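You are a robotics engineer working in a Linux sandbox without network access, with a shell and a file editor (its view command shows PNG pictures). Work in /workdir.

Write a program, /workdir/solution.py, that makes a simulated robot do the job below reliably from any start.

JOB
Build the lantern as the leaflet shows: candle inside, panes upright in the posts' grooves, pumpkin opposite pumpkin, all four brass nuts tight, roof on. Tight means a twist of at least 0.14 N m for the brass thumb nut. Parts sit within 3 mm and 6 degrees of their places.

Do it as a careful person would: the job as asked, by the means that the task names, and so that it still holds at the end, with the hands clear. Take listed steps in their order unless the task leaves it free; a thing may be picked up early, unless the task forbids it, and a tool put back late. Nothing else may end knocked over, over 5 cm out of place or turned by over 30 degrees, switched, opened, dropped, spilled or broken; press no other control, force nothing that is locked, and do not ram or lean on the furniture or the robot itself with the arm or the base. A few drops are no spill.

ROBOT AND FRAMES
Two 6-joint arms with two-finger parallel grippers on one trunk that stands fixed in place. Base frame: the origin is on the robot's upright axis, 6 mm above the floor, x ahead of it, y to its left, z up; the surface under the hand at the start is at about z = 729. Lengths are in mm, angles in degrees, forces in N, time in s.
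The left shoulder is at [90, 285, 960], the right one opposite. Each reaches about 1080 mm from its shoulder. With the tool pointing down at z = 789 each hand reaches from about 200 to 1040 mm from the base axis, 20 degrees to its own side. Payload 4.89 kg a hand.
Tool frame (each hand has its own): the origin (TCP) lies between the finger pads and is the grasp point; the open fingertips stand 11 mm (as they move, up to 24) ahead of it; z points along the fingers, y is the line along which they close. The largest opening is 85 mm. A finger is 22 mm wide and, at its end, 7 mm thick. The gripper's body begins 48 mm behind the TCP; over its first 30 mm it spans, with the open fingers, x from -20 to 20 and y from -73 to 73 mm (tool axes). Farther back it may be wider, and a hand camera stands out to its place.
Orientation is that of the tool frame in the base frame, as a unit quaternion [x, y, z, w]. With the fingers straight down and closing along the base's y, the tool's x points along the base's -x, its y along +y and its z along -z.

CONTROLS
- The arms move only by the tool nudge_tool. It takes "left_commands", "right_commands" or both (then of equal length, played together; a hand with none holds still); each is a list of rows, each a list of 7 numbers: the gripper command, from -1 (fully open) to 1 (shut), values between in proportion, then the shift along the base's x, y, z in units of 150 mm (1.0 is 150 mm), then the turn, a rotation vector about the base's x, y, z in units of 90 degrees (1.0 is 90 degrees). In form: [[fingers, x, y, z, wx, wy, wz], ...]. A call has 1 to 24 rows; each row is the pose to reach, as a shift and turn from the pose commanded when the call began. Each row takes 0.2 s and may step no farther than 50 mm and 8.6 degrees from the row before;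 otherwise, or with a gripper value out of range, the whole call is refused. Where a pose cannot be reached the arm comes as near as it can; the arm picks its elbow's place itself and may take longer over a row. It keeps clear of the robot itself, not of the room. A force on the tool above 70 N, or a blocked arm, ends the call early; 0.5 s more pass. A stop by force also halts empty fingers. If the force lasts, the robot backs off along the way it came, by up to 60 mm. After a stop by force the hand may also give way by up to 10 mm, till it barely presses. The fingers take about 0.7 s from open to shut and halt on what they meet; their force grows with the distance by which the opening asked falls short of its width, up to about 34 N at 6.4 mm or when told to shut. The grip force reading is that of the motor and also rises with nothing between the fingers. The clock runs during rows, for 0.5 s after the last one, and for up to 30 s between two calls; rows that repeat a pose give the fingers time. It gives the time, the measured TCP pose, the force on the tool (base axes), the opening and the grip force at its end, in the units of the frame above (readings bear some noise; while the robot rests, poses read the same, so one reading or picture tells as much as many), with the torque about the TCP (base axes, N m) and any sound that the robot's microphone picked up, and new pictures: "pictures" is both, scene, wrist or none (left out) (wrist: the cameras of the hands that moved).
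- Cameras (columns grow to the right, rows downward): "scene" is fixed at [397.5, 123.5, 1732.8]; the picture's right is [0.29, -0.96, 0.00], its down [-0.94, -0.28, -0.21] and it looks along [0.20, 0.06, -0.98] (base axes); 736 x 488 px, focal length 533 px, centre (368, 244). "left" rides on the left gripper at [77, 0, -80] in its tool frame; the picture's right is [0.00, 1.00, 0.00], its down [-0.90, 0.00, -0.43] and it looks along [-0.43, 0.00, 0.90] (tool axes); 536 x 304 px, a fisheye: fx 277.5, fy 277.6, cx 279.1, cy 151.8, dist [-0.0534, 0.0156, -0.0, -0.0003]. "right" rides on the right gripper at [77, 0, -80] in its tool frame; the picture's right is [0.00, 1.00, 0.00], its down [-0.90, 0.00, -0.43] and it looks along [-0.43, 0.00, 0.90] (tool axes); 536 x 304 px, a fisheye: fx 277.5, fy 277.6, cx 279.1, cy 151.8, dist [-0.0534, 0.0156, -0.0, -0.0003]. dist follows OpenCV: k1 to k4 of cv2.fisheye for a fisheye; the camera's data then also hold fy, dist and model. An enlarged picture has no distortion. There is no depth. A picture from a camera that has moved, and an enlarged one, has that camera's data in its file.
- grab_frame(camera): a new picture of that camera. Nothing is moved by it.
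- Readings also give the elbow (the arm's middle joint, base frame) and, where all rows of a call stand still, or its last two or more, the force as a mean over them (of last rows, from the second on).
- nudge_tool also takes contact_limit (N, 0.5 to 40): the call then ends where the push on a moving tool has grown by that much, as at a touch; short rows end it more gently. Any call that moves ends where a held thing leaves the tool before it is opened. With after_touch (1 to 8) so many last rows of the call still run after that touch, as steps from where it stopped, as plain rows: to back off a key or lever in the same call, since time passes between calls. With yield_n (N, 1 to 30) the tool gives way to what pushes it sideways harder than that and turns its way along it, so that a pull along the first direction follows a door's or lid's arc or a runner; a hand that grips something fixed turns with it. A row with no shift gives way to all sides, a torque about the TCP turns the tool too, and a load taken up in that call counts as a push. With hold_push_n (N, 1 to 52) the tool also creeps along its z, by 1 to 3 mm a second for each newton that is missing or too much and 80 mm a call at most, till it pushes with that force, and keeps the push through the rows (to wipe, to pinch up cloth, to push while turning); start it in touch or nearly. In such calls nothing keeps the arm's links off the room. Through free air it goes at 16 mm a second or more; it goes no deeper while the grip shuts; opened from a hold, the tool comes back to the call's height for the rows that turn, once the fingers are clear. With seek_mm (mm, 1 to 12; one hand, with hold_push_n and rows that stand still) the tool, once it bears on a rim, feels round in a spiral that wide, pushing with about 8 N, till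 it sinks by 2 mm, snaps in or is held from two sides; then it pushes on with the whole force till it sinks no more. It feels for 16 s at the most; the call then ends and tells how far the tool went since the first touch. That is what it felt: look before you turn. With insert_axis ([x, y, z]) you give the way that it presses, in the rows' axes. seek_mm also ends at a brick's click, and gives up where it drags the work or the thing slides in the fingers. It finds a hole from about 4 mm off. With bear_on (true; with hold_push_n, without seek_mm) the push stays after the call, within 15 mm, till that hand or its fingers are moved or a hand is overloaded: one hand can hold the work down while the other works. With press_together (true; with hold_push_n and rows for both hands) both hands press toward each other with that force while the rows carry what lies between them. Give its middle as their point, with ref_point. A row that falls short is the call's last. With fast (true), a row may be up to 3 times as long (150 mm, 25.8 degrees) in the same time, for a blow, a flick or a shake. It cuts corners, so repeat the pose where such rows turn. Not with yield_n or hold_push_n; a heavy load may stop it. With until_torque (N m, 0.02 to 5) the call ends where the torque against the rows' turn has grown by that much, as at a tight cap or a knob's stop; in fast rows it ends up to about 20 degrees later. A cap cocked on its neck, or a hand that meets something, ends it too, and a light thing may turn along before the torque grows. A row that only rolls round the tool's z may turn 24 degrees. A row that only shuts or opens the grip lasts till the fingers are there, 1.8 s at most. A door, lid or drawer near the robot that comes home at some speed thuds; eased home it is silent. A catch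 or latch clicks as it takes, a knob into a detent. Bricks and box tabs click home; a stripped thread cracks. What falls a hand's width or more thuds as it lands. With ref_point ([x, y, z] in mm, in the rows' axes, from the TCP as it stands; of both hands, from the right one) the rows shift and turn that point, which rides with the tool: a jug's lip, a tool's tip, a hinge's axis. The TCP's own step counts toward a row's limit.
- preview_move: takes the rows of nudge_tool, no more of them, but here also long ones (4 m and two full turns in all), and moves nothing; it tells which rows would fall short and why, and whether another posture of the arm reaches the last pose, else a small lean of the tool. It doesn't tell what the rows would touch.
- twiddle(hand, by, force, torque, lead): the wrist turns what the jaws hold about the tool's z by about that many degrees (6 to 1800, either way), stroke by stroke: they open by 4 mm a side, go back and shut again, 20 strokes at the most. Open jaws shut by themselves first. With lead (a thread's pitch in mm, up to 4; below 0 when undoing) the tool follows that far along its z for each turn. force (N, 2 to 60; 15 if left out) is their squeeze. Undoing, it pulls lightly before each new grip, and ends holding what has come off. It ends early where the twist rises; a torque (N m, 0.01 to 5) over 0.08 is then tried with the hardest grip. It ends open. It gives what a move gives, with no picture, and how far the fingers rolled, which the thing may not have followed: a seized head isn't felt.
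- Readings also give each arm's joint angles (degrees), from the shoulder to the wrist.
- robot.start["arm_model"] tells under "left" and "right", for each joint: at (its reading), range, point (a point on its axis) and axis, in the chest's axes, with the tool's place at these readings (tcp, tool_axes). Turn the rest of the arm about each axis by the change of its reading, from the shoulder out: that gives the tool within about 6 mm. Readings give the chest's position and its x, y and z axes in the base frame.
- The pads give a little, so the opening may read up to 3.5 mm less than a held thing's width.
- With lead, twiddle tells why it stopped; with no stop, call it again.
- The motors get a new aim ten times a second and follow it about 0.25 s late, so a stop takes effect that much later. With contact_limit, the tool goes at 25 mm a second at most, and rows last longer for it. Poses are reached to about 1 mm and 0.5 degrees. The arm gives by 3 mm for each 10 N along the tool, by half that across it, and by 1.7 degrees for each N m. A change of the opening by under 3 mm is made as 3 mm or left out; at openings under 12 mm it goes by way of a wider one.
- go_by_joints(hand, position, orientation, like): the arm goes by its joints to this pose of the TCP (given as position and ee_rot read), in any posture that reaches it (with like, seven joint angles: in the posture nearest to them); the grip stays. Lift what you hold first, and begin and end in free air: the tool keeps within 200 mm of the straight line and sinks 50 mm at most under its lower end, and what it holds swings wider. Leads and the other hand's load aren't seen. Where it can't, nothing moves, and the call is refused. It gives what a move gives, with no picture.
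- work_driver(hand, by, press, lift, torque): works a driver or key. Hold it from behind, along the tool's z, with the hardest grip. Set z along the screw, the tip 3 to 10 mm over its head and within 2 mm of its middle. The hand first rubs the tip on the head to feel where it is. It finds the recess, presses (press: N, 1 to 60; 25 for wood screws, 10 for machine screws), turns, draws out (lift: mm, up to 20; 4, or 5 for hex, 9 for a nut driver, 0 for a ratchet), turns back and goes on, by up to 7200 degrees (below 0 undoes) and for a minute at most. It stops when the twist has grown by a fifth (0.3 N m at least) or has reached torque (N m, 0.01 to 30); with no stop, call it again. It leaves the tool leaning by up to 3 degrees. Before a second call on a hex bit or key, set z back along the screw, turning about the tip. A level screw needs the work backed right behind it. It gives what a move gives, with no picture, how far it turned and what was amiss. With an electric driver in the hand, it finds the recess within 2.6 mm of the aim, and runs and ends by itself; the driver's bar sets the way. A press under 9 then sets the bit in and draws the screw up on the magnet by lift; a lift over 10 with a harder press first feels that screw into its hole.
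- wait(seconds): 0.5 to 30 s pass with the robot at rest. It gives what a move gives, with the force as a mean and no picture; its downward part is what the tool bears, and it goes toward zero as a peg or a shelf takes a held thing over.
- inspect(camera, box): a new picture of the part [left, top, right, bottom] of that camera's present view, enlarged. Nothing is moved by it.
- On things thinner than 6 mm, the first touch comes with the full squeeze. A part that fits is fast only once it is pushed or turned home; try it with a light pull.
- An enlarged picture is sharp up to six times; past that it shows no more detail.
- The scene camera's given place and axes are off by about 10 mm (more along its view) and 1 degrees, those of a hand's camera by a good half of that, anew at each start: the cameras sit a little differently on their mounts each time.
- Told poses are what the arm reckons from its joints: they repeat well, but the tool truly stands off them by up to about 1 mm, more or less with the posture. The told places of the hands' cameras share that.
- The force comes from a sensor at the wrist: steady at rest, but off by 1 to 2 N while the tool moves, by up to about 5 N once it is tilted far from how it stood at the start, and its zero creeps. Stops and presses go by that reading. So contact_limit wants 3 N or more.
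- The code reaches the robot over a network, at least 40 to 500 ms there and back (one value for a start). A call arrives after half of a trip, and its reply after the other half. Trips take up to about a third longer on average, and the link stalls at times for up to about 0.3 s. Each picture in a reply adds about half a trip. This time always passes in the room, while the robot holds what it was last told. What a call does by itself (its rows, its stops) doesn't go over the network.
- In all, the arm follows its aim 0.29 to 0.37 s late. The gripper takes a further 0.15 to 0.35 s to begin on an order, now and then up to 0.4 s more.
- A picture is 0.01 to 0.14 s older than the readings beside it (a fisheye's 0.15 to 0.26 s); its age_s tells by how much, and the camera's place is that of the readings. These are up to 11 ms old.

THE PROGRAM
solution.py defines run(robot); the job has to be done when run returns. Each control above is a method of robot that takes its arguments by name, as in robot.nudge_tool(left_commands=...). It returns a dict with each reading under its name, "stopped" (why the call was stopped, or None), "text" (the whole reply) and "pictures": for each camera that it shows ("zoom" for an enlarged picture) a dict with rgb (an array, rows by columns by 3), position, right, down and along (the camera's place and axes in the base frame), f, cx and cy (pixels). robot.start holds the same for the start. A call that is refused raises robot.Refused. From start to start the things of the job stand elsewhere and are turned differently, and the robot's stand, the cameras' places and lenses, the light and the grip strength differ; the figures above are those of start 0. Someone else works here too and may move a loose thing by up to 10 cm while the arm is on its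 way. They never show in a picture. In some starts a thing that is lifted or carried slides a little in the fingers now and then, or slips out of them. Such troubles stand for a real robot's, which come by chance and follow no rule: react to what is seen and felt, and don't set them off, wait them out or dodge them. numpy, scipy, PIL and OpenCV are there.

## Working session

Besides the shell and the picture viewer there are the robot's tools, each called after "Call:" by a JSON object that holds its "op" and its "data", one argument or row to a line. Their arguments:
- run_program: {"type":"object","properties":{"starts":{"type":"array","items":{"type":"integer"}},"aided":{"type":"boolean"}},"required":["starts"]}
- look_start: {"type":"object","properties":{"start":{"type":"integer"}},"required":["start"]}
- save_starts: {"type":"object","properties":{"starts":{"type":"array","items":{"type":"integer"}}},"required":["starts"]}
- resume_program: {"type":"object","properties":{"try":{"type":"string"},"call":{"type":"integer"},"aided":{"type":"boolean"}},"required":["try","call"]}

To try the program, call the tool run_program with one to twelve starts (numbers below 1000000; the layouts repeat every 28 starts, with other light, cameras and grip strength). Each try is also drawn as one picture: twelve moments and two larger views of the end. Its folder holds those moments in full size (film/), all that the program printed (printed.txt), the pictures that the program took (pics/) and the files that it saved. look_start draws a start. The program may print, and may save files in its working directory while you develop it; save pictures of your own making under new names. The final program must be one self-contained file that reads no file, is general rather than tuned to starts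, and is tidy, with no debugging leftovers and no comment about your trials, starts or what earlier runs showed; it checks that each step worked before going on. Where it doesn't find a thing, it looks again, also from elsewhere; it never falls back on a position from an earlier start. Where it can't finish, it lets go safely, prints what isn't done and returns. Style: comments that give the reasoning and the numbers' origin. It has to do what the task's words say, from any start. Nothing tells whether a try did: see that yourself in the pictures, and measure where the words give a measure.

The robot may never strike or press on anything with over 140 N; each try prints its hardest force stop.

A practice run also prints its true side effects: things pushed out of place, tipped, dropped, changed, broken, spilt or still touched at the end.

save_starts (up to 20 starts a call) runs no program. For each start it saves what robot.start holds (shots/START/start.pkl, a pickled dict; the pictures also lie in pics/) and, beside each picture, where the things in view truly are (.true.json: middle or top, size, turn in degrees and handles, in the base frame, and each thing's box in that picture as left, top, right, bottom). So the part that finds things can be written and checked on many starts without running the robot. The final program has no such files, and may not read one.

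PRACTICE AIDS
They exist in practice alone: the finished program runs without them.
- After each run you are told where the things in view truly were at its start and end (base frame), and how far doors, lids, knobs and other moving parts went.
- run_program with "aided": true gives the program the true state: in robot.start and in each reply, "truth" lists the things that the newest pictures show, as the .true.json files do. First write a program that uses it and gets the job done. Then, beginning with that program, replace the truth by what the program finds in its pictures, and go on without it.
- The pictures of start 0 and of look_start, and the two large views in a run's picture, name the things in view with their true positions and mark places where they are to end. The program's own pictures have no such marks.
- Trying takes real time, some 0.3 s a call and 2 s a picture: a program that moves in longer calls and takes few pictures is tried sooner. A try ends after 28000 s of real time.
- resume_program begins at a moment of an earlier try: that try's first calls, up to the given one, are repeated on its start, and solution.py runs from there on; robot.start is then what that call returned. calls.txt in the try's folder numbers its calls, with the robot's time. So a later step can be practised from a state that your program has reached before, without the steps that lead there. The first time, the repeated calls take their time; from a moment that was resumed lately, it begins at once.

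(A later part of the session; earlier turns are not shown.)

Call:
{"op": "run_program", "data": {
  "starts": [536,537,538,539,540,541,542,543,544,545,546,547]
}}

```text
start 536: the program ran to its end; ended at 1271 s after 609 calls; force stops 0; side effects: none; picture: runs/049_start536/film.png
truly, at the start (base frame, mm): lantern base middle [615.0, 242.0, 805.0], turned -85.0 degrees; grooved post middle [655.0, 412.0, 788.0], turned -101.0 degrees; grooved post middle [500.0, 482.0, 788.0], turned 47.0 degrees; grooved post middle [720.0, 509.0, 788.0], turned -47.0 degrees; grooved post middle [659.0, 516.0, 788.0], turned -178.0 degrees; pumpkin pane middle [503.0, 402.0, 792.0], turned -89.0 degrees; leaf pane middle [459.0, 401.0, 792.0], turned -89.0 degrees; pumpkin pane middle [547.0, 403.0, 792.0], turned -89.0 degrees; leaf pane middle [591.0, 403.0, 792.0], turned -89.0 degrees; battery candle middle [624.0, 115.0, 773.0], turned 17.0 degrees; lantern frame middle [461.0, 162.0, 748.0], turned -74.0 degrees; lantern roof middle [580.0, 29.0, 763.0], turned 56.0 degrees; brass thumb nut middle [662.0, -2.0, 752.0], turned -120.0 degrees; brass thumb nut middle [458.0, 39.0, 752.0], turned -15.0 degrees; brass thumb nut middle [724.0, -92.0, 752.0], turned -67.0 degrees; brass thumb nut middle [466.0, -41.0, 752.0], turned 42.0 degrees
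truly, at the end (base frame, mm): lantern base middle [616.0, 241.0, 805.0], turned -89.0 degrees; grooved post middle [575.0, 280.0, 802.0], turned -88.0 degrees; grooved post middle [657.0, 202.0, 802.0], turned 91.0 degrees; grooved post middle [577.0, 200.0, 802.0], turned 1.0 degrees; grooved post middle [654.0, 282.0, 802.0], turned -178.0 degrees; pumpkin pane middle [617.0, 202.0, 803.0], turned 2.0 degrees; leaf pane middle [656.0, 242.0, 803.0], turned -88.0 degrees; pumpkin pane middle [614.0, 281.0, 803.0], turned 1.0 degrees; leaf pane middle [576.0, 240.0, 803.0], turned -88.0 degrees; battery candle middle [616.0, 240.0, 791.0], turned 18.0 degrees; lantern frame middle [616.0, 241.0, 852.0], turned -88.0 degrees; lantern roof middle [616.0, 241.0, 872.0], turned 91.0 degrees; brass thumb nut middle [575.0, 280.0, 867.0], turned -119.0 degrees; brass thumb nut middle [577.0, 200.0, 867.0], turned -29.0 degrees; brass thumb nut middle [657.0, 202.0, 867.0], turned -26.0 degrees; brass thumb nut middle [655.0, 282.0, 867.0], turned 18.0 degrees
Setback: the candle is not as it was seen.
The lantern is built.

start 537: the program ran to its end; ended at 1424 s after 690 calls; force stops 0; side effects: none; picture: runs/049_start537/film.png
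truly, at the start (base frame, mm): lantern base middle [659.0, 117.0, 788.0], turned -2.0 degrees; grooved post middle [461.0, 225.0, 771.0], turned -115.0 degrees; grooved post middle [505.0, 314.0, 771.0], turned 28.0 degrees; grooved post middle [553.0, 383.0, 771.0], turned -61.0 degrees; grooved post middle [715.0, 398.0, 771.0], turned 135.0 degrees; pumpkin pane middle [616.0, 283.0, 775.0], turned -93.0 degrees; leaf pane middle [572.0, 285.0, 775.0], turned -93.0 degrees; pumpkin pane middle [660.0, 281.0, 775.0], turned -93.0 degrees; leaf pane middle [704.0, 279.0, 775.0], turned -93.0 degrees; battery candle middle [623.0, -62.0, 756.0], turned -24.0 degrees; lantern frame middle [494.0, -112.0, 731.0], turned -179.0 degrees; lantern roof middle [736.0, 2.0, 746.0], turned 86.0 degrees; brass thumb nut middle [586.0, 1.0, 735.0], turned -86.0 degrees; brass thumb nut middle [459.0, 91.0, 735.0], turned 35.0 degrees; brass thumb nut middle [667.0, -250.0, 735.0], turned 5.0 degrees; brass thumb nut middle [524.0, -205.0, 735.0], turned 0.0 degrees
truly, at the end (base frame, mm): lantern base middle [659.0, 116.0, 788.0], turned -6.0 degrees; grooved post middle [704.0, 151.0, 785.0], turned 173.0 degrees; grooved post middle [615.0, 80.0, 785.0], turned -7.0 degrees; grooved post middle [624.0, 160.0, 785.0], turned -97.0 degrees; grooved post middle [694.0, 71.0, 785.0], turned 84.0 degrees; pumpkin pane middle [664.0, 156.0, 786.0], turned 174.0 degrees; leaf pane middle [699.0, 111.0, 786.0], turned -97.0 degrees; pumpkin pane middle [654.0, 76.0, 786.0], turned 174.0 degrees; leaf pane middle [619.0, 120.0, 786.0], turned -97.0 degrees; battery candle middle [659.0, 116.0, 774.0], turned -35.0 degrees; lantern frame middle [660.0, 115.0, 835.0], turned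 173.0 degrees; lantern roof middle [660.0, 115.0, 855.0], turned 83.0 degrees; brass thumb nut middle [704.0, 151.0, 850.0], turned -128.0 degrees; brass thumb nut middle [695.0, 72.0, 850.0], turned 8.0 degrees; brass thumb nut middle [615.0, 81.0, 850.0], turned 9.0 degrees; brass thumb nut middle [624.0, 160.0, 850.0], turned -40.0 degrees
The lantern is built.

start 538: the program ran to its end; ended at 1424 s after 725 calls; force stops 0; side effects: none; picture: runs/049_start538/film.png
truly, at the start (base frame, mm): lantern base middle [478.0, -160.0, 800.0], turned -166.0 degrees; grooved post middle [661.0, 271.0, 783.0], turned -62.0 degrees; grooved post middle [628.0, 438.0, 783.0], turned -20.0 degrees; grooved post middle [710.0, 304.0, 783.0], turned -110.0 degrees; grooved post middle [582.0, 434.0, 783.0], turned 157.0 degrees; pumpkin pane middle [573.0, 148.0, 787.0], turned -62.0 degrees; leaf pane middle [534.0, 127.0, 787.0], turned -62.0 degrees; pumpkin pane middle [611.0, 169.0, 787.0], turned -62.0 degrees; leaf pane middle [650.0, 190.0, 787.0], turned -62.0 degrees; battery candle middle [597.0, -202.0, 769.0], turned -130.0 degrees; lantern frame middle [448.0, -323.0, 743.0], turned 179.0 degrees; lantern roof middle [685.0, -164.0, 759.0], turned -34.0 degrees; brass thumb nut middle [874.0, -182.0, 748.0], turned 104.0 degrees; brass thumb nut middle [757.0, -251.0, 748.0], turned 111.0 degrees; brass thumb nut middle [722.0, -13.0, 748.0], turned 32.0 degrees; brass thumb nut middle [593.0, -56.0, 748.0], turned -149.0 degrees
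truly, at the end (base frame, mm): lantern base middle [478.0, -160.0, 800.0], turned -167.0 degrees; grooved post middle [508.0, -113.0, 798.0], turned -167.0 degrees; grooved post middle [447.0, -208.0, 798.0], turned 11.0 degrees; grooved post middle [430.0, -130.0, 798.0], turned -77.0 degrees; grooved post middle [526.0, -191.0, 798.0], turned 104.0 degrees; pumpkin pane middle [486.0, -200.0, 799.0], turned 13.0 degrees; leaf pane middle [439.0, -170.0, 799.0], turned -77.0 degrees; leaf pane middle [517.0, -151.0, 799.0], turned -78.0 degrees; lantern frame middle [478.0, -161.0, 848.0], turned -167.0 degrees; lantern roof middle [478.0, -160.0, 867.0], turned 13.0 degrees; brass thumb nut middle [430.0, -130.0, 862.0], turned 26.0 degrees; brass thumb nut middle [508.0, -113.0, 862.0], turned 118.0 degrees; brass thumb nut middle [447.0, -208.0, 862.0], turned 28.0 degrees; brass thumb nut middle [525.0, -191.0, 862.0], turned -109.0 degrees; tail feather middle [528.0, -547.0, 791.0], turned -92.0 degrees; tail feather middle [529.0, -503.0, 791.0], turned -92.0 degrees
Setback: the left hand did not arrive: stopped in row 1 (left hand): the held thing left the tool; the commanded pose is now the measured one.
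Setback: the left hand did not arrive: stopped in row 5 (left hand): the held thing left the tool; the commanded pose is now the measured one.
The lantern is built.

start 539: the program ran to its end; ended at 1278 s after 648 calls; force stops 0; side effects: none; picture: runs/049_start539/film.png
truly, at the start (base frame, mm): lantern base middle [697.0, 231.0, 805.0], turned 127.0 degrees; grooved post middle [585.0, 447.0, 787.0], turned -110.0 degrees; grooved post middle [597.0, 528.0, 787.0], turned 31.0 degrees; grooved post middle [573.0, 396.0, 787.0], turned -109.0 degrees; grooved post middle [775.0, 546.0, 787.0], turned -176.0 degrees; pumpkin pane middle [690.0, 412.0, 791.0], turned -78.0 degrees; leaf pane middle [647.0, 403.0, 791.0], turned -78.0 degrees; pumpkin pane middle [733.0, 421.0, 791.0], turned -78.0 degrees; leaf pane middle [776.0, 430.0, 791.0], turned -78.0 degrees; battery candle middle [533.0, 207.0, 773.0], turned -125.0 degrees; lantern frame middle [637.0, 55.0, 747.0], turned -82.0 degrees; lantern roof middle [515.0, -96.0, 763.0], turned 123.0 degrees; brass thumb nut middle [417.0, 42.0, 752.0], turned -73.0 degrees; brass thumb nut middle [734.0, 100.0, 752.0], turned 112.0 degrees; brass thumb nut middle [743.0, 15.0, 752.0], turned 120.0 degrees; brass thumb nut middle [506.0, 12.0, 752.0], turned 174.0 degrees
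truly, at the end (base frame, mm): lantern base middle [697.0, 232.0, 805.0], turned 128.0 degrees; grooved post middle [754.0, 226.0, 802.0], turned 129.0 degrees; grooved post middle [690.0, 176.0, 802.0], turned 38.0 degrees; grooved post middle [641.0, 239.0, 802.0], turned -51.0 degrees; grooved post middle [704.0, 289.0, 802.0], turned -141.0 degrees; pumpkin pane middle [722.0, 201.0, 803.0], turned 38.0 degrees; leaf pane middle [666.0, 208.0, 803.0], turned -52.0 degrees; pumpkin pane middle [672.0, 263.0, 803.0], turned 39.0 degrees; leaf pane middle [729.0, 258.0, 803.0], turned -51.0 degrees; battery candle middle [696.0, 232.0, 790.0], turned -86.0 degrees; lantern frame middle [697.0, 232.0, 852.0], turned -51.0 degrees; lantern roof middle [697.0, 232.0, 871.0], turned 129.0 degrees; brass thumb nut middle [691.0, 176.0, 866.0], turned -82.0 degrees; brass thumb nut middle [704.0, 289.0, 866.0], turned 9.0 degrees; brass thumb nut middle [753.0, 226.0, 866.0], turned 99.0 degrees; brass thumb nut middle [641.0, 239.0, 866.0], turned 145.0 degrees
Setback: the frame is not as it was seen.
The lantern is built.

start 540: the program ran to its end; ended at 1373 s after 654 calls; force stops 0; side effects: none; picture: runs/049_start540/film.png
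truly, at the start (base frame, mm): lantern base middle [704.0, 94.0, 797.0], turned 168.0 degrees; grooved post middle [559.0, 379.0, 780.0], turned -99.0 degrees; grooved post middle [525.0, 431.0, 780.0], turned -10.0 degrees; grooved post middle [653.0, 382.0, 780.0], turned -93.0 degrees; grooved post middle [712.0, 296.0, 780.0], turned 154.0 degrees; pumpkin pane middle [527.0, 261.0, 784.0], turned -78.0 degrees; leaf pane middle [484.0, 252.0, 784.0], turned -78.0 degrees; pumpkin pane middle [570.0, 270.0, 784.0], turned -78.0 degrees; leaf pane middle [613.0, 279.0, 784.0], turned -78.0 degrees; battery candle middle [717.0, -170.0, 766.0], turned -40.0 degrees; lantern frame middle [422.0, -52.0, 740.0], turned -38.0 degrees; lantern roof middle [608.0, -83.0, 756.0], turned 39.0 degrees; brass thumb nut middle [638.0, -1.0, 745.0], turned -52.0 degrees; brass thumb nut middle [745.0, -102.0, 745.0], turned -132.0 degrees; brass thumb nut middle [671.0, -229.0, 745.0], turned 55.0 degrees; brass thumb nut middle [519.0, -241.0, 745.0], turned 151.0 degrees
truly, at the end (base frame, mm): lantern base middle [706.0, 94.0, 797.0], turned 167.0 degrees; grooved post middle [675.0, 142.0, 795.0], turned -102.0 degrees; grooved post middle [659.0, 63.0, 795.0], turned -13.0 degrees; grooved post middle [736.0, 46.0, 795.0], turned 77.0 degrees; grooved post middle [754.0, 124.0, 795.0], turned 168.0 degrees; pumpkin pane middle [714.0, 133.0, 796.0], turned -13.0 degrees; leaf pane middle [745.0, 84.0, 796.0], turned 78.0 degrees; pumpkin pane middle [697.0, 55.0, 796.0], turned -13.0 degrees; leaf pane middle [667.0, 102.0, 796.0], turned 78.0 degrees; battery candle middle [706.0, 94.0, 783.0], turned -49.0 degrees; lantern frame middle [707.0, 94.0, 845.0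], turned -12.0 degrees; lantern roof middle [707.0, 94.0, 864.0], turned 77.0 degrees; brass thumb nut middle [736.0, 46.0, 859.0], turned -87.0 degrees; brass thumb nut middle [754.0, 124.0, 859.0], turned -132.0 degrees; brass thumb nut middle [658.0, 64.0, 859.0], turned 51.0 degrees; brass thumb nut middle [676.0, 142.0, 859.0], turned 94.0 degrees
The lantern is built.

start 541: the program ran to its end; ended at 1434 s after 683 calls; force stops 0; side effects: none; picture: runs/049_start541/film.png
truly, at the start (base frame, mm): lantern base middle [602.0, 155.0, 789.0], turned 94.0 degrees; grooved post middle [515.0, 404.0, 772.0], turned -105.0 degrees; grooved post middle [519.0, 467.0, 772.0], turned -12.0 degrees; grooved post middle [741.0, 408.0, 772.0], turned -103.0 degrees; grooved post middle [640.0, 415.0, 772.0], turned 138.0 degrees; pumpkin pane middle [599.0, 297.0, 776.0], turned -71.0 degrees; leaf pane middle [557.0, 283.0, 776.0], turned -71.0 degrees; pumpkin pane middle [640.0, 312.0, 776.0], turned -71.0 degrees; leaf pane middle [682.0, 326.0, 776.0], turned -71.0 degrees; battery candle middle [631.0, -164.0, 758.0], turned 154.0 degrees; lantern frame middle [512.0, -78.0, 732.0], turned -81.0 degrees; lantern roof middle [718.0, 58.0, 748.0], turned -2.0 degrees; brass thumb nut middle [461.0, 177.0, 737.0], turned 141.0 degrees; brass thumb nut middle [519.0, 67.0, 737.0], turned -108.0 degrees; brass thumb nut middle [672.0, -23.0, 737.0], turned 32.0 degrees; brass thumb nut middle [614.0, 53.0, 737.0], turned -82.0 degrees
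truly, at the end (base frame, mm): lantern base middle [605.0, 155.0, 789.0], turned 90.0 degrees; grooved post middle [564.0, 195.0, 787.0], turned -89.0 degrees; grooved post middle [565.0, 115.0, 787.0], turned 1.0 degrees; grooved post middle [644.0, 195.0, 787.0], turned -180.0 degrees; grooved post middle [645.0, 115.0, 787.0], turned 90.0 degrees; pumpkin pane middle [605.0, 115.0, 788.0], turned 0.0 degrees; leaf pane middle [565.0, 155.0, 788.0], turned -89.0 degrees; pumpkin pane middle [603.0, 195.0, 788.0], turned 0.0 degrees; leaf pane middle [644.0, 156.0, 788.0], turned -89.0 degrees; battery candle middle [604.0, 155.0, 775.0], turned 152.0 degrees; lantern frame middle [605.0, 155.0, 837.0], turned -89.0 degrees; lantern roof middle [605.0, 155.0, 856.0], turned 1.0 degrees; brass thumb nut middle [644.0, 195.0, 851.0], turned 150.0 degrees; brass thumb nut middle [565.0, 115.0, 851.0], turned -165.0 degrees; brass thumb nut middle [564.0, 195.0, 851.0], turned 16.0 degrees; brass thumb nut middle [645.0, 115.0, 851.0], turned -165.0 degrees
The lantern is built.

start 542: the program ran to its end; ended at 1326 s after 558 calls; force stops 0; side effects: none; picture: runs/049_start542/film.png
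truly, at the start (base frame, mm): lantern base middle [666.0, 223.0, 794.0], turned -86.0 degrees; grooved post middle [551.0, 451.0, 777.0], turned -72.0 degrees; grooved post middle [607.0, 539.0, 777.0], turned 26.0 degrees; grooved post middle [818.0, 494.0, 777.0], turned -101.0 degrees; grooved post middle [589.0, 590.0, 777.0], turned -169.0 degrees; pumpkin pane middle [566.0, 357.0, 781.0], turned -90.0 degrees; leaf pane middle [522.0, 357.0, 781.0], turned -90.0 degrees; pumpkin pane middle [610.0, 357.0, 781.0], turned -90.0 degrees; leaf pane middle [654.0, 356.0, 781.0], turned -90.0 degrees; battery candle middle [729.0, -23.0, 762.0], turned -19.0 degrees; lantern frame middle [491.0, 39.0, 737.0], turned -119.0 degrees; lantern roof middle [491.0, 206.0, 752.0], turned -121.0 degrees; brass thumb nut middle [664.0, 104.0, 741.0], turned -49.0 degrees; brass thumb nut middle [673.0, -31.0, 741.0], turned -127.0 degrees; brass thumb nut middle [803.0, -100.0, 741.0], turned 16.0 degrees; brass thumb nut middle [759.0, 100.0, 741.0], turned -69.0 degrees
truly, at the end (base frame, mm): lantern base middle [665.0, 223.0, 794.0], turned -87.0 degrees; grooved post middle [623.0, 261.0, 791.0], turned -88.0 degrees; grooved post middle [707.0, 185.0, 791.0], turned 94.0 degrees; grooved post middle [703.0, 265.0, 791.0], turned -177.0 degrees; grooved post middle [627.0, 181.0, 791.0], turned 3.0 degrees; pumpkin pane middle [667.0, 183.0, 792.0], turned -177.0 degrees; leaf pane middle [625.0, 221.0, 792.0], turned 93.0 degrees; pumpkin pane middle [663.0, 263.0, 792.0], turned -177.0 degrees; leaf pane middle [704.0, 226.0, 792.0], turned 93.0 degrees; battery candle middle [665.0, 223.0, 780.0], turned -14.0 degrees; lantern frame middle [665.0, 224.0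, 841.0], turned -87.0 degrees; lantern roof middle [666.0, 224.0, 861.0], turned -87.0 degrees; brass thumb nut middle [627.0, 181.0, 856.0], turned -117.0 degrees; brass thumb nut middle [623.0, 261.0, 856.0], turned -117.0 degrees; brass thumb nut middle [703.0, 265.0, 856.0], turned 18.0 degrees; brass thumb nut middle [707.0, 185.0, 856.0], turned -70.0 degrees
The lantern is built.

start 543: the program ran to its end; ended at 1416 s after 724 calls; force stops 0; side effects: none; picture: runs/049_start543/film.png
truly, at the start (base frame, mm): lantern base middle [536.0, 116.0, 788.0], turned -154.0 degrees; grooved post middle [559.0, 418.0, 771.0], turned -68.0 degrees; grooved post middle [612.0, 425.0, 771.0], turned -27.0 degrees; grooved post middle [755.0, 366.0, 771.0], turned -86.0 degrees; grooved post middle [748.0, 430.0, 771.0], turned -147.0 degrees; pumpkin pane middle [606.0, 314.0, 775.0], turned -86.0 degrees; leaf pane middle [562.0, 311.0, 775.0], turned -86.0 degrees; pumpkin pane middle [650.0, 317.0, 775.0], turned -86.0 degrees; leaf pane middle [694.0, 319.0, 775.0], turned -86.0 degrees; battery candle middle [750.0, -56.0, 756.0], turned 109.0 degrees; lantern frame middle [578.0, -56.0, 731.0], turned -89.0 degrees; lantern roof middle [682.0, 205.0, 746.0], turned 70.0 degrees; brass thumb nut middle [746.0, -3.0, 735.0], turned 0.0 degrees; brass thumb nut middle [576.0, -142.0, 735.0], turned -158.0 degrees; brass thumb nut middle [422.0, -14.0, 735.0], turned -166.0 degrees; brass thumb nut middle [686.0, -107.0, 735.0], turned 19.0 degrees
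truly, at the end (base frame, mm): lantern base middle [538.0, 116.0, 788.0], turned -157.0 degrees; grooved post middle [559.0, 168.0, 785.0], turned -157.0 degrees; grooved post middle [591.0, 94.0, 785.0], turned 113.0 degrees; grooved post middle [517.0, 63.0, 785.0], turned 23.0 degrees; grooved post middle [485.0, 137.0, 785.0], turned -66.0 degrees; pumpkin pane middle [554.0, 78.0, 786.0], turned 23.0 degrees; leaf pane middle [501.0, 101.0, 786.0], turned -67.0 degrees; pumpkin pane middle [521.0, 153.0, 786.0], turned 23.0 degrees; leaf pane middle [575.0, 132.0, 786.0], turned -67.0 degrees; battery candle middle [537.0, 115.0, 774.0], turned 165.0 degrees; lantern frame middle [538.0, 116.0, 835.0], turned -67.0 degrees; lantern roof middle [539.0, 116.0, 855.0], turned 113.0 degrees; brass thumb nut middle [485.0, 137.0, 850.0], turned -51.0 degrees; brass thumb nut middle [590.0, 95.0, 850.0], turned 172.0 degrees; brass thumb nut middle [517.0, 63.0, 850.0], turned 172.0 degrees; brass thumb nut middle [559.0, 168.0, 850.0], turned -8.0 degrees
Setback: the left hand did not arrive: stopped in row 1 (left hand): the held thing left the tool; the commanded pose is now the measured one.
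Setback: the frame is not as it was seen.
The lantern is built.

start 544: the program ran to its end; ended at 2144 s after 1242 calls; force stops 0; side effects: none; picture: runs/049_start544/film.png
truly, at the start (base frame, mm): lantern base middle [655.0, 220.0, 802.0], turned 10.0 degrees; grooved post middle [531.0, 368.0, 785.0], turned -113.0 degrees; grooved post middle [508.0, 447.0, 785.0], turned -27.0 degrees; grooved post middle [577.0, 467.0, 785.0], turned -106.0 degrees; grooved post middle [823.0, 477.0, 785.0], turned 168.0 degrees; pumpkin pane middle [630.0, 367.0, 789.0], turned -80.0 degrees; leaf pane middle [587.0, 359.0, 789.0], turned -80.0 degrees; pumpkin pane middle [673.0, 375.0, 789.0], turned -80.0 degrees; leaf pane middle [717.0, 383.0, 789.0], turned -80.0 degrees; battery candle middle [400.0, 16.0, 770.0], turned -47.0 degrees; lantern frame middle [677.0, 13.0, 745.0], turned -64.0 degrees; lantern roof middle [859.0, -73.0, 760.0], turned -96.0 degrees; brass thumb nut middle [508.0, 247.0, 749.0], turned -120.0 degrees; brass thumb nut middle [793.0, -69.0, 749.0], turned 177.0 degrees; brass thumb nut middle [385.0, 73.0, 749.0], turned -24.0 degrees; brass thumb nut middle [498.0, -11.0, 749.0], turned 27.0 degrees
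truly, at the end (base frame, mm): lantern base middle [656.0, 220.0, 802.0], turned 9.0 degrees; grooved post middle [689.0, 266.0, 799.0], turned -171.0 degrees; grooved post middle [622.0, 174.0, 799.0], turned 9.0 degrees; grooved post middle [609.0, 254.0, 799.0], turned -81.0 degrees; grooved post middle [701.0, 187.0, 799.0], turned 99.0 degrees; pumpkin pane middle [649.0, 259.0, 800.0], turned 9.0 degrees; leaf pane middle [615.0, 215.0, 800.0], turned -81.0 degrees; pumpkin pane middle [661.0, 181.0, 800.0], turned 9.0 degrees; leaf pane middle [695.0, 227.0, 800.0], turned -82.0 degrees; battery candle middle [655.0, 220.0, 788.0], turned -25.0 degrees; lantern frame middle [655.0, 220.0, 849.0], turned -81.0 degrees; lantern roof middle [924.0, -133.0, 760.0], turned -95.0 degrees; brass thumb nut middle [701.0, 187.0, 864.0], turned -112.0 degrees; brass thumb nut middle [610.0, 254.0, 864.0], turned -157.0 degrees; brass thumb nut middle [689.0, 266.0, 864.0], turned -25.0 degrees; brass thumb nut middle [622.0, 175.0, 864.0], turned 22.0 degrees
Setback: the post is not where it was looked for.
Setback: the roof is not where it was looked for.
Setback: the roof was lost from sight while the camera was calibrated.
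Setback: the roof was lost from sight while the camera was calibrated.
Setback: the roof was lost from sight while the camera was calibrated.
Setback: the roof was lost from sight while the camera was calibrated.
Setback: the roof was lost from sight while the camera was calibrated.
Setback: the roof was lost from sight while the camera was calibrated.
Setback: the roof was lost from sight while the camera was calibrated.
Setback: the roof was lost from sight while the camera was calibrated.
Setback: the roof was lost from sight while the camera was calibrated.
Setback: the roof was lost from sight while the camera was calibrated.
Setback: the roof was lost from sight while the camera was calibrated.
Setback: the roof was lost from sight while the camera was calibrated.
Setback: the roof was lost from sight while the camera was calibrated.
Not done: 1 x roof not fitted.

start 545: the program ran to its end; ended at 1202 s after 571 calls; force stops 0; side effects: none; picture: runs/049_start545/film.png
truly, at the start (base frame, mm): lantern base middle [693.0, 157.0, 794.0], turned 54.0 degrees; grooved post middle [565.0, 463.0, 777.0], turned -83.0 degrees; grooved post middle [717.0, 376.0, 777.0], turned 17.0 degrees; grooved post middle [647.0, 427.0, 777.0], turned -66.0 degrees; grooved post middle [729.0, 433.0, 777.0], turned -166.0 degrees; pumpkin pane middle [549.0, 323.0, 781.0], turned -76.0 degrees; leaf pane middle [506.0, 312.0, 781.0], turned -76.0 degrees; pumpkin pane middle [592.0, 333.0, 781.0], turned -76.0 degrees; leaf pane middle [635.0, 344.0, 781.0], turned -76.0 degrees; battery candle middle [841.0, -112.0, 762.0], turned -164.0 degrees; lantern frame middle [470.0, 30.0, 737.0], turned 107.0 degrees; lantern roof middle [749.0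, 21.0, 752.0], turned 178.0 degrees; brass thumb nut middle [580.0, -140.0, 741.0], turned -9.0 degrees; brass thumb nut middle [522.0, 197.0, 741.0], turned 133.0 degrees; brass thumb nut middle [636.0, -73.0, 741.0], turned 126.0 degrees; brass thumb nut middle [732.0, -119.0, 741.0], turned -85.0 degrees
truly, at the end (base frame, mm): lantern base middle [694.0, 158.0, 794.0], turned 53.0 degrees; grooved post middle [686.0, 214.0, 791.0], turned -127.0 degrees; grooved post middle [750.0, 165.0, 791.0], turned 143.0 degrees; grooved post middle [702.0, 102.0, 791.0], turned 52.0 degrees; grooved post middle [638.0, 150.0, 791.0], turned -36.0 degrees; pumpkin pane middle [718.0, 190.0, 792.0], turned -37.0 degrees; leaf pane middle [726.0, 133.0, 792.0], turned 53.0 degrees; pumpkin pane middle [670.0, 127.0, 792.0], turned -37.0 degrees; leaf pane middle [662.0, 182.0, 792.0], turned 53.0 degrees; battery candle middle [694.0, 158.0, 780.0], turned 138.0 degrees; lantern frame middle [694.0, 158.0, 841.0], turned 53.0 degrees; lantern roof middle [694.0, 158.0, 861.0], turned 143.0 degrees; brass thumb nut middle [686.0, 214.0, 856.0], turned -24.0 degrees; brass thumb nut middle [702.0, 102.0, 856.0], turned 110.0 degrees; brass thumb nut middle [750.0, 166.0, 856.0], turned 107.0 degrees; brass thumb nut middle [638.0, 150.0, 856.0], turned -68.0 degrees
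The lantern is built.

start 546: the program ran to its end; ended at 1201 s after 536 calls; force stops 0; side effects: none; picture: runs/049_start546/film.png
truly, at the start (base frame, mm): lantern base middle [528.0, 209.0, 788.0], turned -99.0 degrees; grooved post middle [501.0, 325.0, 771.0], turned -63.0 degrees; grooved post middle [510.0, 535.0, 771.0], turned -6.0 degrees; grooved post middle [654.0, 496.0, 771.0], turned -65.0 degrees; grooved post middle [590.0, 488.0, 771.0], turned -178.0 degrees; pumpkin pane middle [602.0, 364.0, 775.0], turned -67.0 degrees; leaf pane middle [561.0, 347.0, 775.0], turned -67.0 degrees; pumpkin pane middle [642.0, 381.0, 775.0], turned -67.0 degrees; leaf pane middle [683.0, 399.0, 775.0], turned -67.0 degrees; battery candle middle [755.0, 64.0, 756.0], turned 49.0 degrees; lantern frame middle [529.0, 7.0, 731.0], turned -35.0 degrees; lantern roof middle [671.0, 42.0, 746.0], turned 65.0 degrees; brass thumb nut middle [774.0, 213.0, 735.0], turned -70.0 degrees; brass thumb nut middle [661.0, 128.0, 735.0], turned -40.0 degrees; brass thumb nut middle [812.0, -30.0, 735.0], turned 134.0 degrees; brass thumb nut middle [727.0, -98.0, 735.0], turned -154.0 degrees
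truly, at the end (base frame, mm): lantern base middle [528.0, 208.0, 788.0], turned -100.0 degrees; grooved post middle [560.0, 161.0, 785.0], turned 80.0 degrees; grooved post middle [482.0, 176.0, 785.0], turned -11.0 degrees; grooved post middle [496.0, 254.0, 785.0], turned -100.0 degrees; grooved post middle [575.0, 240.0, 785.0], turned 169.0 degrees; pumpkin pane middle [521.0, 169.0, 786.0], turned -11.0 degrees; leaf pane middle [567.0, 200.0, 786.0], turned 80.0 degrees; pumpkin pane middle [536.0, 247.0, 786.0], turned -10.0 degrees; leaf pane middle [489.0, 214.0, 786.0], turned 80.0 degrees; battery candle middle [528.0, 208.0, 774.0], turned 43.0 degrees; lantern frame middle [529.0, 208.0, 835.0], turned -10.0 degrees; lantern roof middle [529.0, 208.0, 855.0], turned 80.0 degrees; brass thumb nut middle [575.0, 240.0, 850.0], turned -84.0 degrees; brass thumb nut middle [560.0, 161.0, 850.0], turned -85.0 degrees; brass thumb nut middle [496.0, 255.0, 850.0], turned 98.0 degrees; brass thumb nut middle [481.0, 176.0, 850.0], turned -128.0 degrees
The lantern is built.

start 547: the program ran to its end; ended at 1115 s after 582 calls; force stops 0; side effects: none; picture: runs/049_start547/film.png
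truly, at the start (base frame, mm): lantern base middle [537.0, 141.0, 791.0], turned -117.0 degrees; grooved post middle [548.0, 441.0, 774.0], turned -89.0 degrees; grooved post middle [582.0, 520.0, 774.0], turned -6.0 degrees; grooved post middle [668.0, 460.0, 774.0], turned -101.0 degrees; grooved post middle [825.0, 491.0, 774.0], turned 172.0 degrees; pumpkin pane middle [649.0, 322.0, 778.0], turned -102.0 degrees; leaf pane middle [606.0, 332.0, 778.0], turned -102.0 degrees; pumpkin pane middle [692.0, 313.0, 778.0], turned -102.0 degrees; leaf pane middle [735.0, 303.0, 778.0], turned -102.0 degrees; battery candle middle [542.0, -173.0, 759.0], turned 11.0 degrees; lantern frame middle [460.0, -18.0, 734.0], turned -106.0 degrees; lantern roof middle [690.0, -34.0, 749.0], turned 111.0 degrees; brass thumb nut middle [692.0, 108.0, 738.0], turned 31.0 degrees; brass thumb nut middle [660.0, -106.0, 738.0], turned 46.0 degrees; brass thumb nut middle [603.0, -15.0, 738.0], turned -34.0 degrees; brass thumb nut middle [645.0, 136.0, 738.0], turned 113.0 degrees
truly, at the end (base frame, mm): lantern base middle [539.0, 141.0, 791.0], turned -118.0 degrees; grooved post middle [485.0, 125.0, 788.0], turned -28.0 degrees; grooved post middle [555.0, 87.0, 788.0], turned 62.0 degrees; grooved post middle [522.0, 195.0, 788.0], turned -118.0 degrees; grooved post middle [592.0, 157.0, 788.0], turned 152.0 degrees; pumpkin pane middle [520.0, 107.0, 789.0], turned 152.0 degrees; leaf pane middle [574.0, 122.0, 789.0], turned -118.0 degrees; pumpkin pane middle [557.0, 177.0, 789.0], turned 152.0 degrees; leaf pane middle [503.0, 160.0, 789.0], turned -118.0 degrees; battery candle middle [538.0, 141.0, 777.0], turned -17.0 degrees; lantern frame middle [539.0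, 141.0, 838.0], turned -118.0 degrees; lantern roof middle [539.0, 140.0, 858.0], turned 62.0 degrees; brass thumb nut middle [522.0, 195.0, 853.0], turned -15.0 degrees; brass thumb nut middle [555.0, 87.0, 853.0], turned 30.0 degrees; brass thumb nut middle [593.0, 157.0, 853.0], turned -18.0 degrees; brass thumb nut middle [485.0, 125.0, 853.0], turned 121.0 degrees
Setback: the nut is not as it was seen.
The lantern is built.
```

```bash
cd /workdir && ls runs/049_start544/pics | grep -v json | tail -60 | tr '\n' ' '; sed -n 1180,1242p runs/049_start544/calls.txt | awk '{printf "%s:%s ", $1, $4}'
```

```text
868_left.png 870_left.png 872_left.png 874_left.png 876_left.png 878_left.png 880_left.png 882_left.png 884_left.png 886_left.png 888_left.png 890_left.png 892_zoom.png 894_zoom.png 897_zoom.png 899_zoom.png 901_zoom.png 903_zoom.png 907_left.png 909_left.png 911_left.png 913_left.png 915_left.png 917_left.png 919_left.png 921_left.png 924_left.png 926_left.png 928_left.png 930_left.png 933_zoom.png 935_zoom.png 937_zoom.png 939_zoom.png 942_zoom.png 945_zoom.png 948_zoom.png 950_zoom.png 952_zoom.png 954_zoom.png 958_left.png 960_left.png 962_left.png 964_left.png 966_left.png 969_left.png 971_left.png 973_left.png 975_left.png 977_left.png 979_left.png 981_left.png 983_left.png 985_left.png 987_left.png 989_zoom.png 991_zoom.png 994_zoom.png 996_zoom.png 998_zoom.png 1180:grab_frame 1181:nudge_tool 1182:grab_frame 1183:nudge_tool 1184:grab_frame 1185:nudge_tool 1186:grab_frame 1187:nudge_tool 1188:grab_frame 1189:nudge_tool 1190:inspect 1191:nudge_tool 1192:inspect 1193:nudge_tool 1194:nudge_tool 1195:inspect 1196:nudge_tool 1197:inspect 1198:nudge_tool 1199:inspect 1200:nudge_tool 1201:inspect 1202:nudge_tool 1203:nudge_tool 1204:nudge_tool 1205:grab_frame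 1206:nudge_tool 1207:grab_frame 1208:nudge_tool 1209:grab_frame 1210:nudge_tool 1211:grab_frame 1212:nudge_tool 1213:grab_frame 1214:nudge_tool 1215:grab_frame 1216:nudge_tool 1217:grab_frame 1218:nudge_tool 1219:grab_frame 1220:nudge_tool 1221:grab_frame 1222:nudge_tool 1223:grab_frame 1224:nudge_tool 1225:grab_frame 1226:nudge_tool 1227:grab_frame 1228:nudge_tool 1229:inspect 1230:nudge_tool 1231:inspect 1232:nudge_tool 1233:nudge_tool 1234:inspect 1235:nudge_tool 1236:inspect 1237:nudge_tool 1238:inspect 1239:nudge_tool 1240:inspect 1241:nudge_tool 1242:nudge_tool 
```

View /workdir/runs/049_start544/film.png

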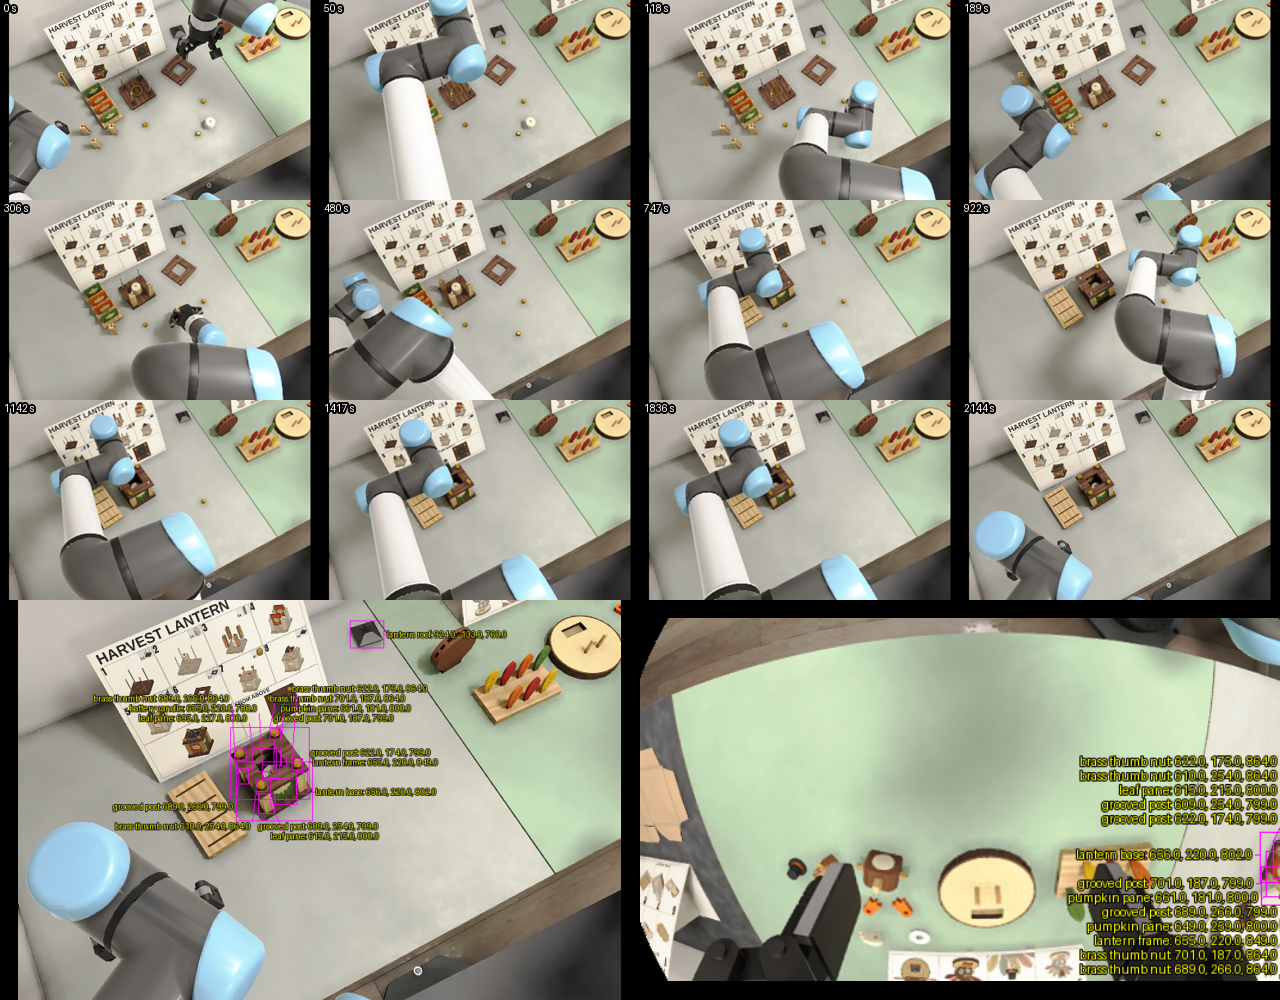

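```bash
cd /workdir && cat tmp/mc.py | head -70; echo ------; cat tmp/moved.py | head -40; echo -----; cat tmp/plantest.py | head -50; ls shots | tr '\n' ' '
```

```text
import sys,time; sys.path.insert(0,'dev')
from case import *
rng=np.random.default_rng(int(sys.argv[2])); shape={'post':POST,'nut':NUT,'candle':CANDLE}[sys.argv[1]]
res=[]
for s in (78,79,81,82,83,84,85,86,87,88,89):
    S=states(27,s)
    ks=[k for k,st in S.items() if next((n for n,v in st['seats'].items() if v),None)==shape.name]
    for k in ks[:4]:
        job=job_at(27,s,k); job.hand=job.builder
        mine=[t for t in job.loose if t.shape is shape]
        if not mine: continue
        src=mine[rng.integers(len(mine))]; job.loose.remove(src); O=job.obstacles()
        for _ in range(3):
            p=src.middle+rng.uniform(-.5,1)**1*(job.lantern.middle-src.middle) if rng.random()<.6 else src.middle
            p=p[:2]+rng.normal(0,40,2); rest=RESTS[shape][rng.integers(1,len(RESTS[shape]))][0]
            t=Thing(shape,pose(*p,job.table,rng.uniform(0,360))@rest); d=rng.normal(size=2); d/=norm(d); n=0
            while t.distance(O).min()<0 or job.corner.distance(t.corners).min()<-6 or job.lantern.covers(t) or job.rack.covers(t):
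                if job.corner.distance(t.corners).min()<-6: d=-job.corner.place[:2,0]
                t.place=pose(*3*d)@t.place; n+=1
            if n: t.place=pose(*rng.exponential(15)*d)@t.place
            if t.distance(O).min()<0: continue
            job.hand=job.hand_for(t.middle); f=FALLEN[shape]
            G=GRASPS[shape]+f.grasps(t)
            c=min(g.risk+job.awkwardness(t.place@g.place,g,O) for g in G)
            gaps=dict(lan=t.distance(job.lantern.skin).min(),rack=t.distance(job.rack.skin).min(),leaf=job.corner.distance(t.corners).min(),other=t.distance(O).min()+.1)
            near=min(gaps,key=gaps.get); res.append((c,near,gaps[near]))
print(len(res),'fail',np.mean([r[0]>21 for r in res]).round(2),[(round(min(c,999)),n,round(g)) for c,n,g in res if c>21])
------
"""things that stand upright on the table at a place where none stood at the start"""
import sys,re; sys.path.insert(0,'dev')
from util import *
for d in sorted(sum((glob.glob(f'runs/{int(r):03d}_start*') for r in sys.argv[1:]),[])):
    run,s=re.findall(r'\d+',d)
    try: L=load(int(run),False,s)
    except Exception as e: continue
    T0=truth(int(s)); known=[(t.shape,t.place[:2,3]) for t in T0]; base=[t for t in T0 if t.shape is BASE][0]; z=None; lastdrop=-999
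    for n,name,kw,r,_ in L:
        if 'left the tool' in (r.get('stopped') or ''): lastdrop=n
        t=r.get('truth') or []; t=t['things'] if isinstance(t,dict) else t
        for x in t:
            if x['name']=='lantern base': z=x['foot_top_z'][0]
        for x in t:
            if x['name'] not in NAMES or z is None: continue
            sh=NAMES[x['name']]; c=np.array(x['centre'][:2])
            if x['foot_top_z'][0]<z+7:
                dist=min(norm(c-p) for k,p in known if k is sh) if any(k is sh for k,p in known) else -1
                if dist>12 or dist<0:
                    known.append((sh,c)); print(run,s,n,sh.name,c,'moved',round(dist),'tilt',x['tilt'],'drop' if n-lastdrop<80 else '')
-----
import sys,time; sys.path.insert(0,'dev')
from case import *
for run,starts in ((24,range(56,68)),(25,range(68,74)),(26,range(74,78))):
  for s in starts:
    S=states(run,s); j=job_at(run,s,min(S)); j.take_stock(); F=j.foreign; out=[]
    for th in j.loose:
        if j.from_leaflet(th.middle)[1]>-300: continue
        j.hand=j.hand_for(th.middle); r=[]
        for f in (F[:0],F):
            j.foreign=f; got=[]; j.note=lambda *a:got.append(a); g,so=j.plan(th); c=j.hand.coordinates(th.place@g.place)
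            r.append(f'{got[0][1]:.0f} y{c[3]:.0f} l{norm(c[4:]):.0f} c{min(99,j.hand.clearance(th.place@g.place,g.opening,F)):.0f}')
        out.append(f'{th.shape.name} {j.hand.side[0]} '+(r[0] if r[0]==r[1] else ' -> '.join(r)))
    print(s,len(F),' | '.join(out))
0 1 10 108 11 12 13 136 14 15 16 164 17 18 19 192 2 20 21 22 220 23 24 248 25 26 27 276 3 304 332 4 400 401 402 403 404 405 406 407 408 409 410 411 412 413 414 415 417 418 419 420 421 422 423 424 425 426 427 428 429 430 431 432 433 434 435 436 437 438 439 440 441 442 443 445 446 447 448 449 450 451 452 453 454 455 456 457 458 459 460 461 462 463 464 465 466 467 468 469 470 471 473 474 475 476 477 478 479 480 481 482 5 532 6 7 8 80 9 90 91 92 93 94 95 96 97 98 99 
```

```bash
cd /workdir && grep -n "def solve_mount" -A32 src/25_fit.py; grep -n "def corner_shape" -B12 -A14 src/10_geometry.py; grep -n "def gripper_shape" -B2 -A24 src/10_geometry.py
```

```text
170:def solve_mount(views, places, thing):
171-    """The camera's error on its mount and the place of a thing of known tilt, such that the
172-    places that the views gave for that thing, each by itself, agree."""
173-    points = thing.shape.corners[::max(1, len(thing.shape.corners) // 16)]
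174-    seen = [view.pixels(apply(place, points)) for view, place in zip(views, places)]
175-
176-    def moved(change):
177-        return pose(*thing.middle) @ pose(*change) @ pose(*-thing.middle) @ thing.place
178-
179-    def misfit(state):
180-        placed = apply(moved(state[6:]), points)
181-        offsets = [(view.pixels(placed, view.told @ twist(state[:6])) - pixels) / view.scale(placed[0])
182-                   for view, pixels in zip(views, seen)]
183-        return np.r_[np.ravel(offsets) / 0.5, state[:6] / MOUNT_DOUBT]
184-
185-    state = optimize.least_squares(misfit, np.zeros(10), loss="soft_l1").x
186-    return twist(state[:6]), moved(state[6:])
187-
188-
189-def all_turns(shape, period=None):
190-    """Turns in steps that move the shape's rim by about 1 mm."""
191-    period = shape.period if period is None else period
192-    step = np.clip(np.degrees(1.2 / norm(shape.corners[:, :2], axis=1).max()), 1.5, 5)
193-    return np.arange(-period / 2, period / 2, step) if period else [0.0]
194-
195-
196-def colour_share(views, thing, blockers=()):
197-    """How much of the thing's visible surface has the colour that it should have."""
198-    points, painted, seen = thing.skin, 0.0, 1
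199-    for view in views:
200-        pixels = view.pixels(thing.middle + 0.93 * (points - thing.middle))
201-        shown = view.inside(pixels)
202-        for blocker in (thing, view.gripper, *blockers):
309-    return shape
310-
311-
312-def leaflet_shape():
313-    """Level sections through the pictures in its two lower rows; it leans back along its x."""
314-    shape = Shape("leaflet")
315-    for x, z, size, columns in ((25, 37, 64, (-100, 100)), (73, 101, 46, (-150, -50, 50, 150))):
316-        for outline in (rectangle(size, middle=(x, y)) for y in columns):
317-            shape.body((outline, z - 5), (outline, z + 5))
318-    return shape
319-
320-
321:def corner_shape(walls):
322-    """The leaflet's A3 board, with 6 mm to spare, and the walls, each given as a place on its foot with
323-    x into it. The fingertips may come within 3 mm of them, the rest of the arm within 15."""
324-    shape = Shape("corner")
325-    shape.body((rectangle(196, 432, (90, 0)), 0.0), (rectangle(12, 432, (182, 0)), 248.0))
326-    levels = [at_height(rectangle(400, 3000, (200 - spare, 0)), z) for spare, z in ((-9, -60), (15, 60), (15, 1500))]
327-    shape.solids += [Solid(apply(wall, np.vstack(levels))) for wall in walls]
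328-    return shape
329-
330-
331-BASE, CANDLE, POST, RACK = base_shape(), candle_shape(), post_shape(), rack_shape()
332-PUMPKIN, LEAF = pane_shape("pumpkin pane", "orange"), pane_shape("leaf pane", "green")
333-FRAME, NUT, ROOF = frame_shape(), nut_shape(), roof_shape()
334-TIP, LEAFLET = tip_shape(), leaflet_shape()
335-PANES = (PUMPKIN, LEAF)
342-
343-@functools.lru_cache(maxsize=None)
344:def gripper_shape(opening):
345-    """The hand in its tool frame, as measured in pictures from the other hand."""
346-    shape = Shape("hand")
347-    tip, inner = fingertip(opening), opening / 2
348-
349-    def slab(half_width, profile):
350-        shape.solids.append(Solid([(x, y, z) for x in (-half_width, half_width) for y, z in profile]))
351-
352-    for side in (-1, 1):
353-        slab(11, rectangle(7.5, 37.5, (side * (inner + 3.75), tip - 18.75)))  # pad
354-        slab(8, rectangle(6, 32, (side * (inner + 10.5), tip - 22)))          # its back
355-        linkage = [(inner, tip - 37), (inner + 14, tip - 34), (inner + 31, tip - 43),
356-                   (max(inner + 31, 64), -70), (62, -90), (6, -72)]
357-        slab(18, np.array(linkage) * [side, 1])
358-    shape.body((rectangle(40, 50), -48), (rectangle(40, 80), -75), (rectangle(40, 80), -92))
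359-    shape.body((polygon(40, 12), -90), (polygon(40, 12), -200))
360-    shape.body((rectangle(46, 44, (82, 0)), -72), (rectangle(72, 44, (69, 0)), -115))   # camera, with a margin
361-    shape.body((rectangle(26, 40, (-42, 0)), -76), (rectangle(26, 40, (-42, 0)), -115))  # its plug
362-    return shape
363-
364-
365-class Thing:
366-    """A shape at a place."""
367-
368-    def __init__(self, shape, place):
```

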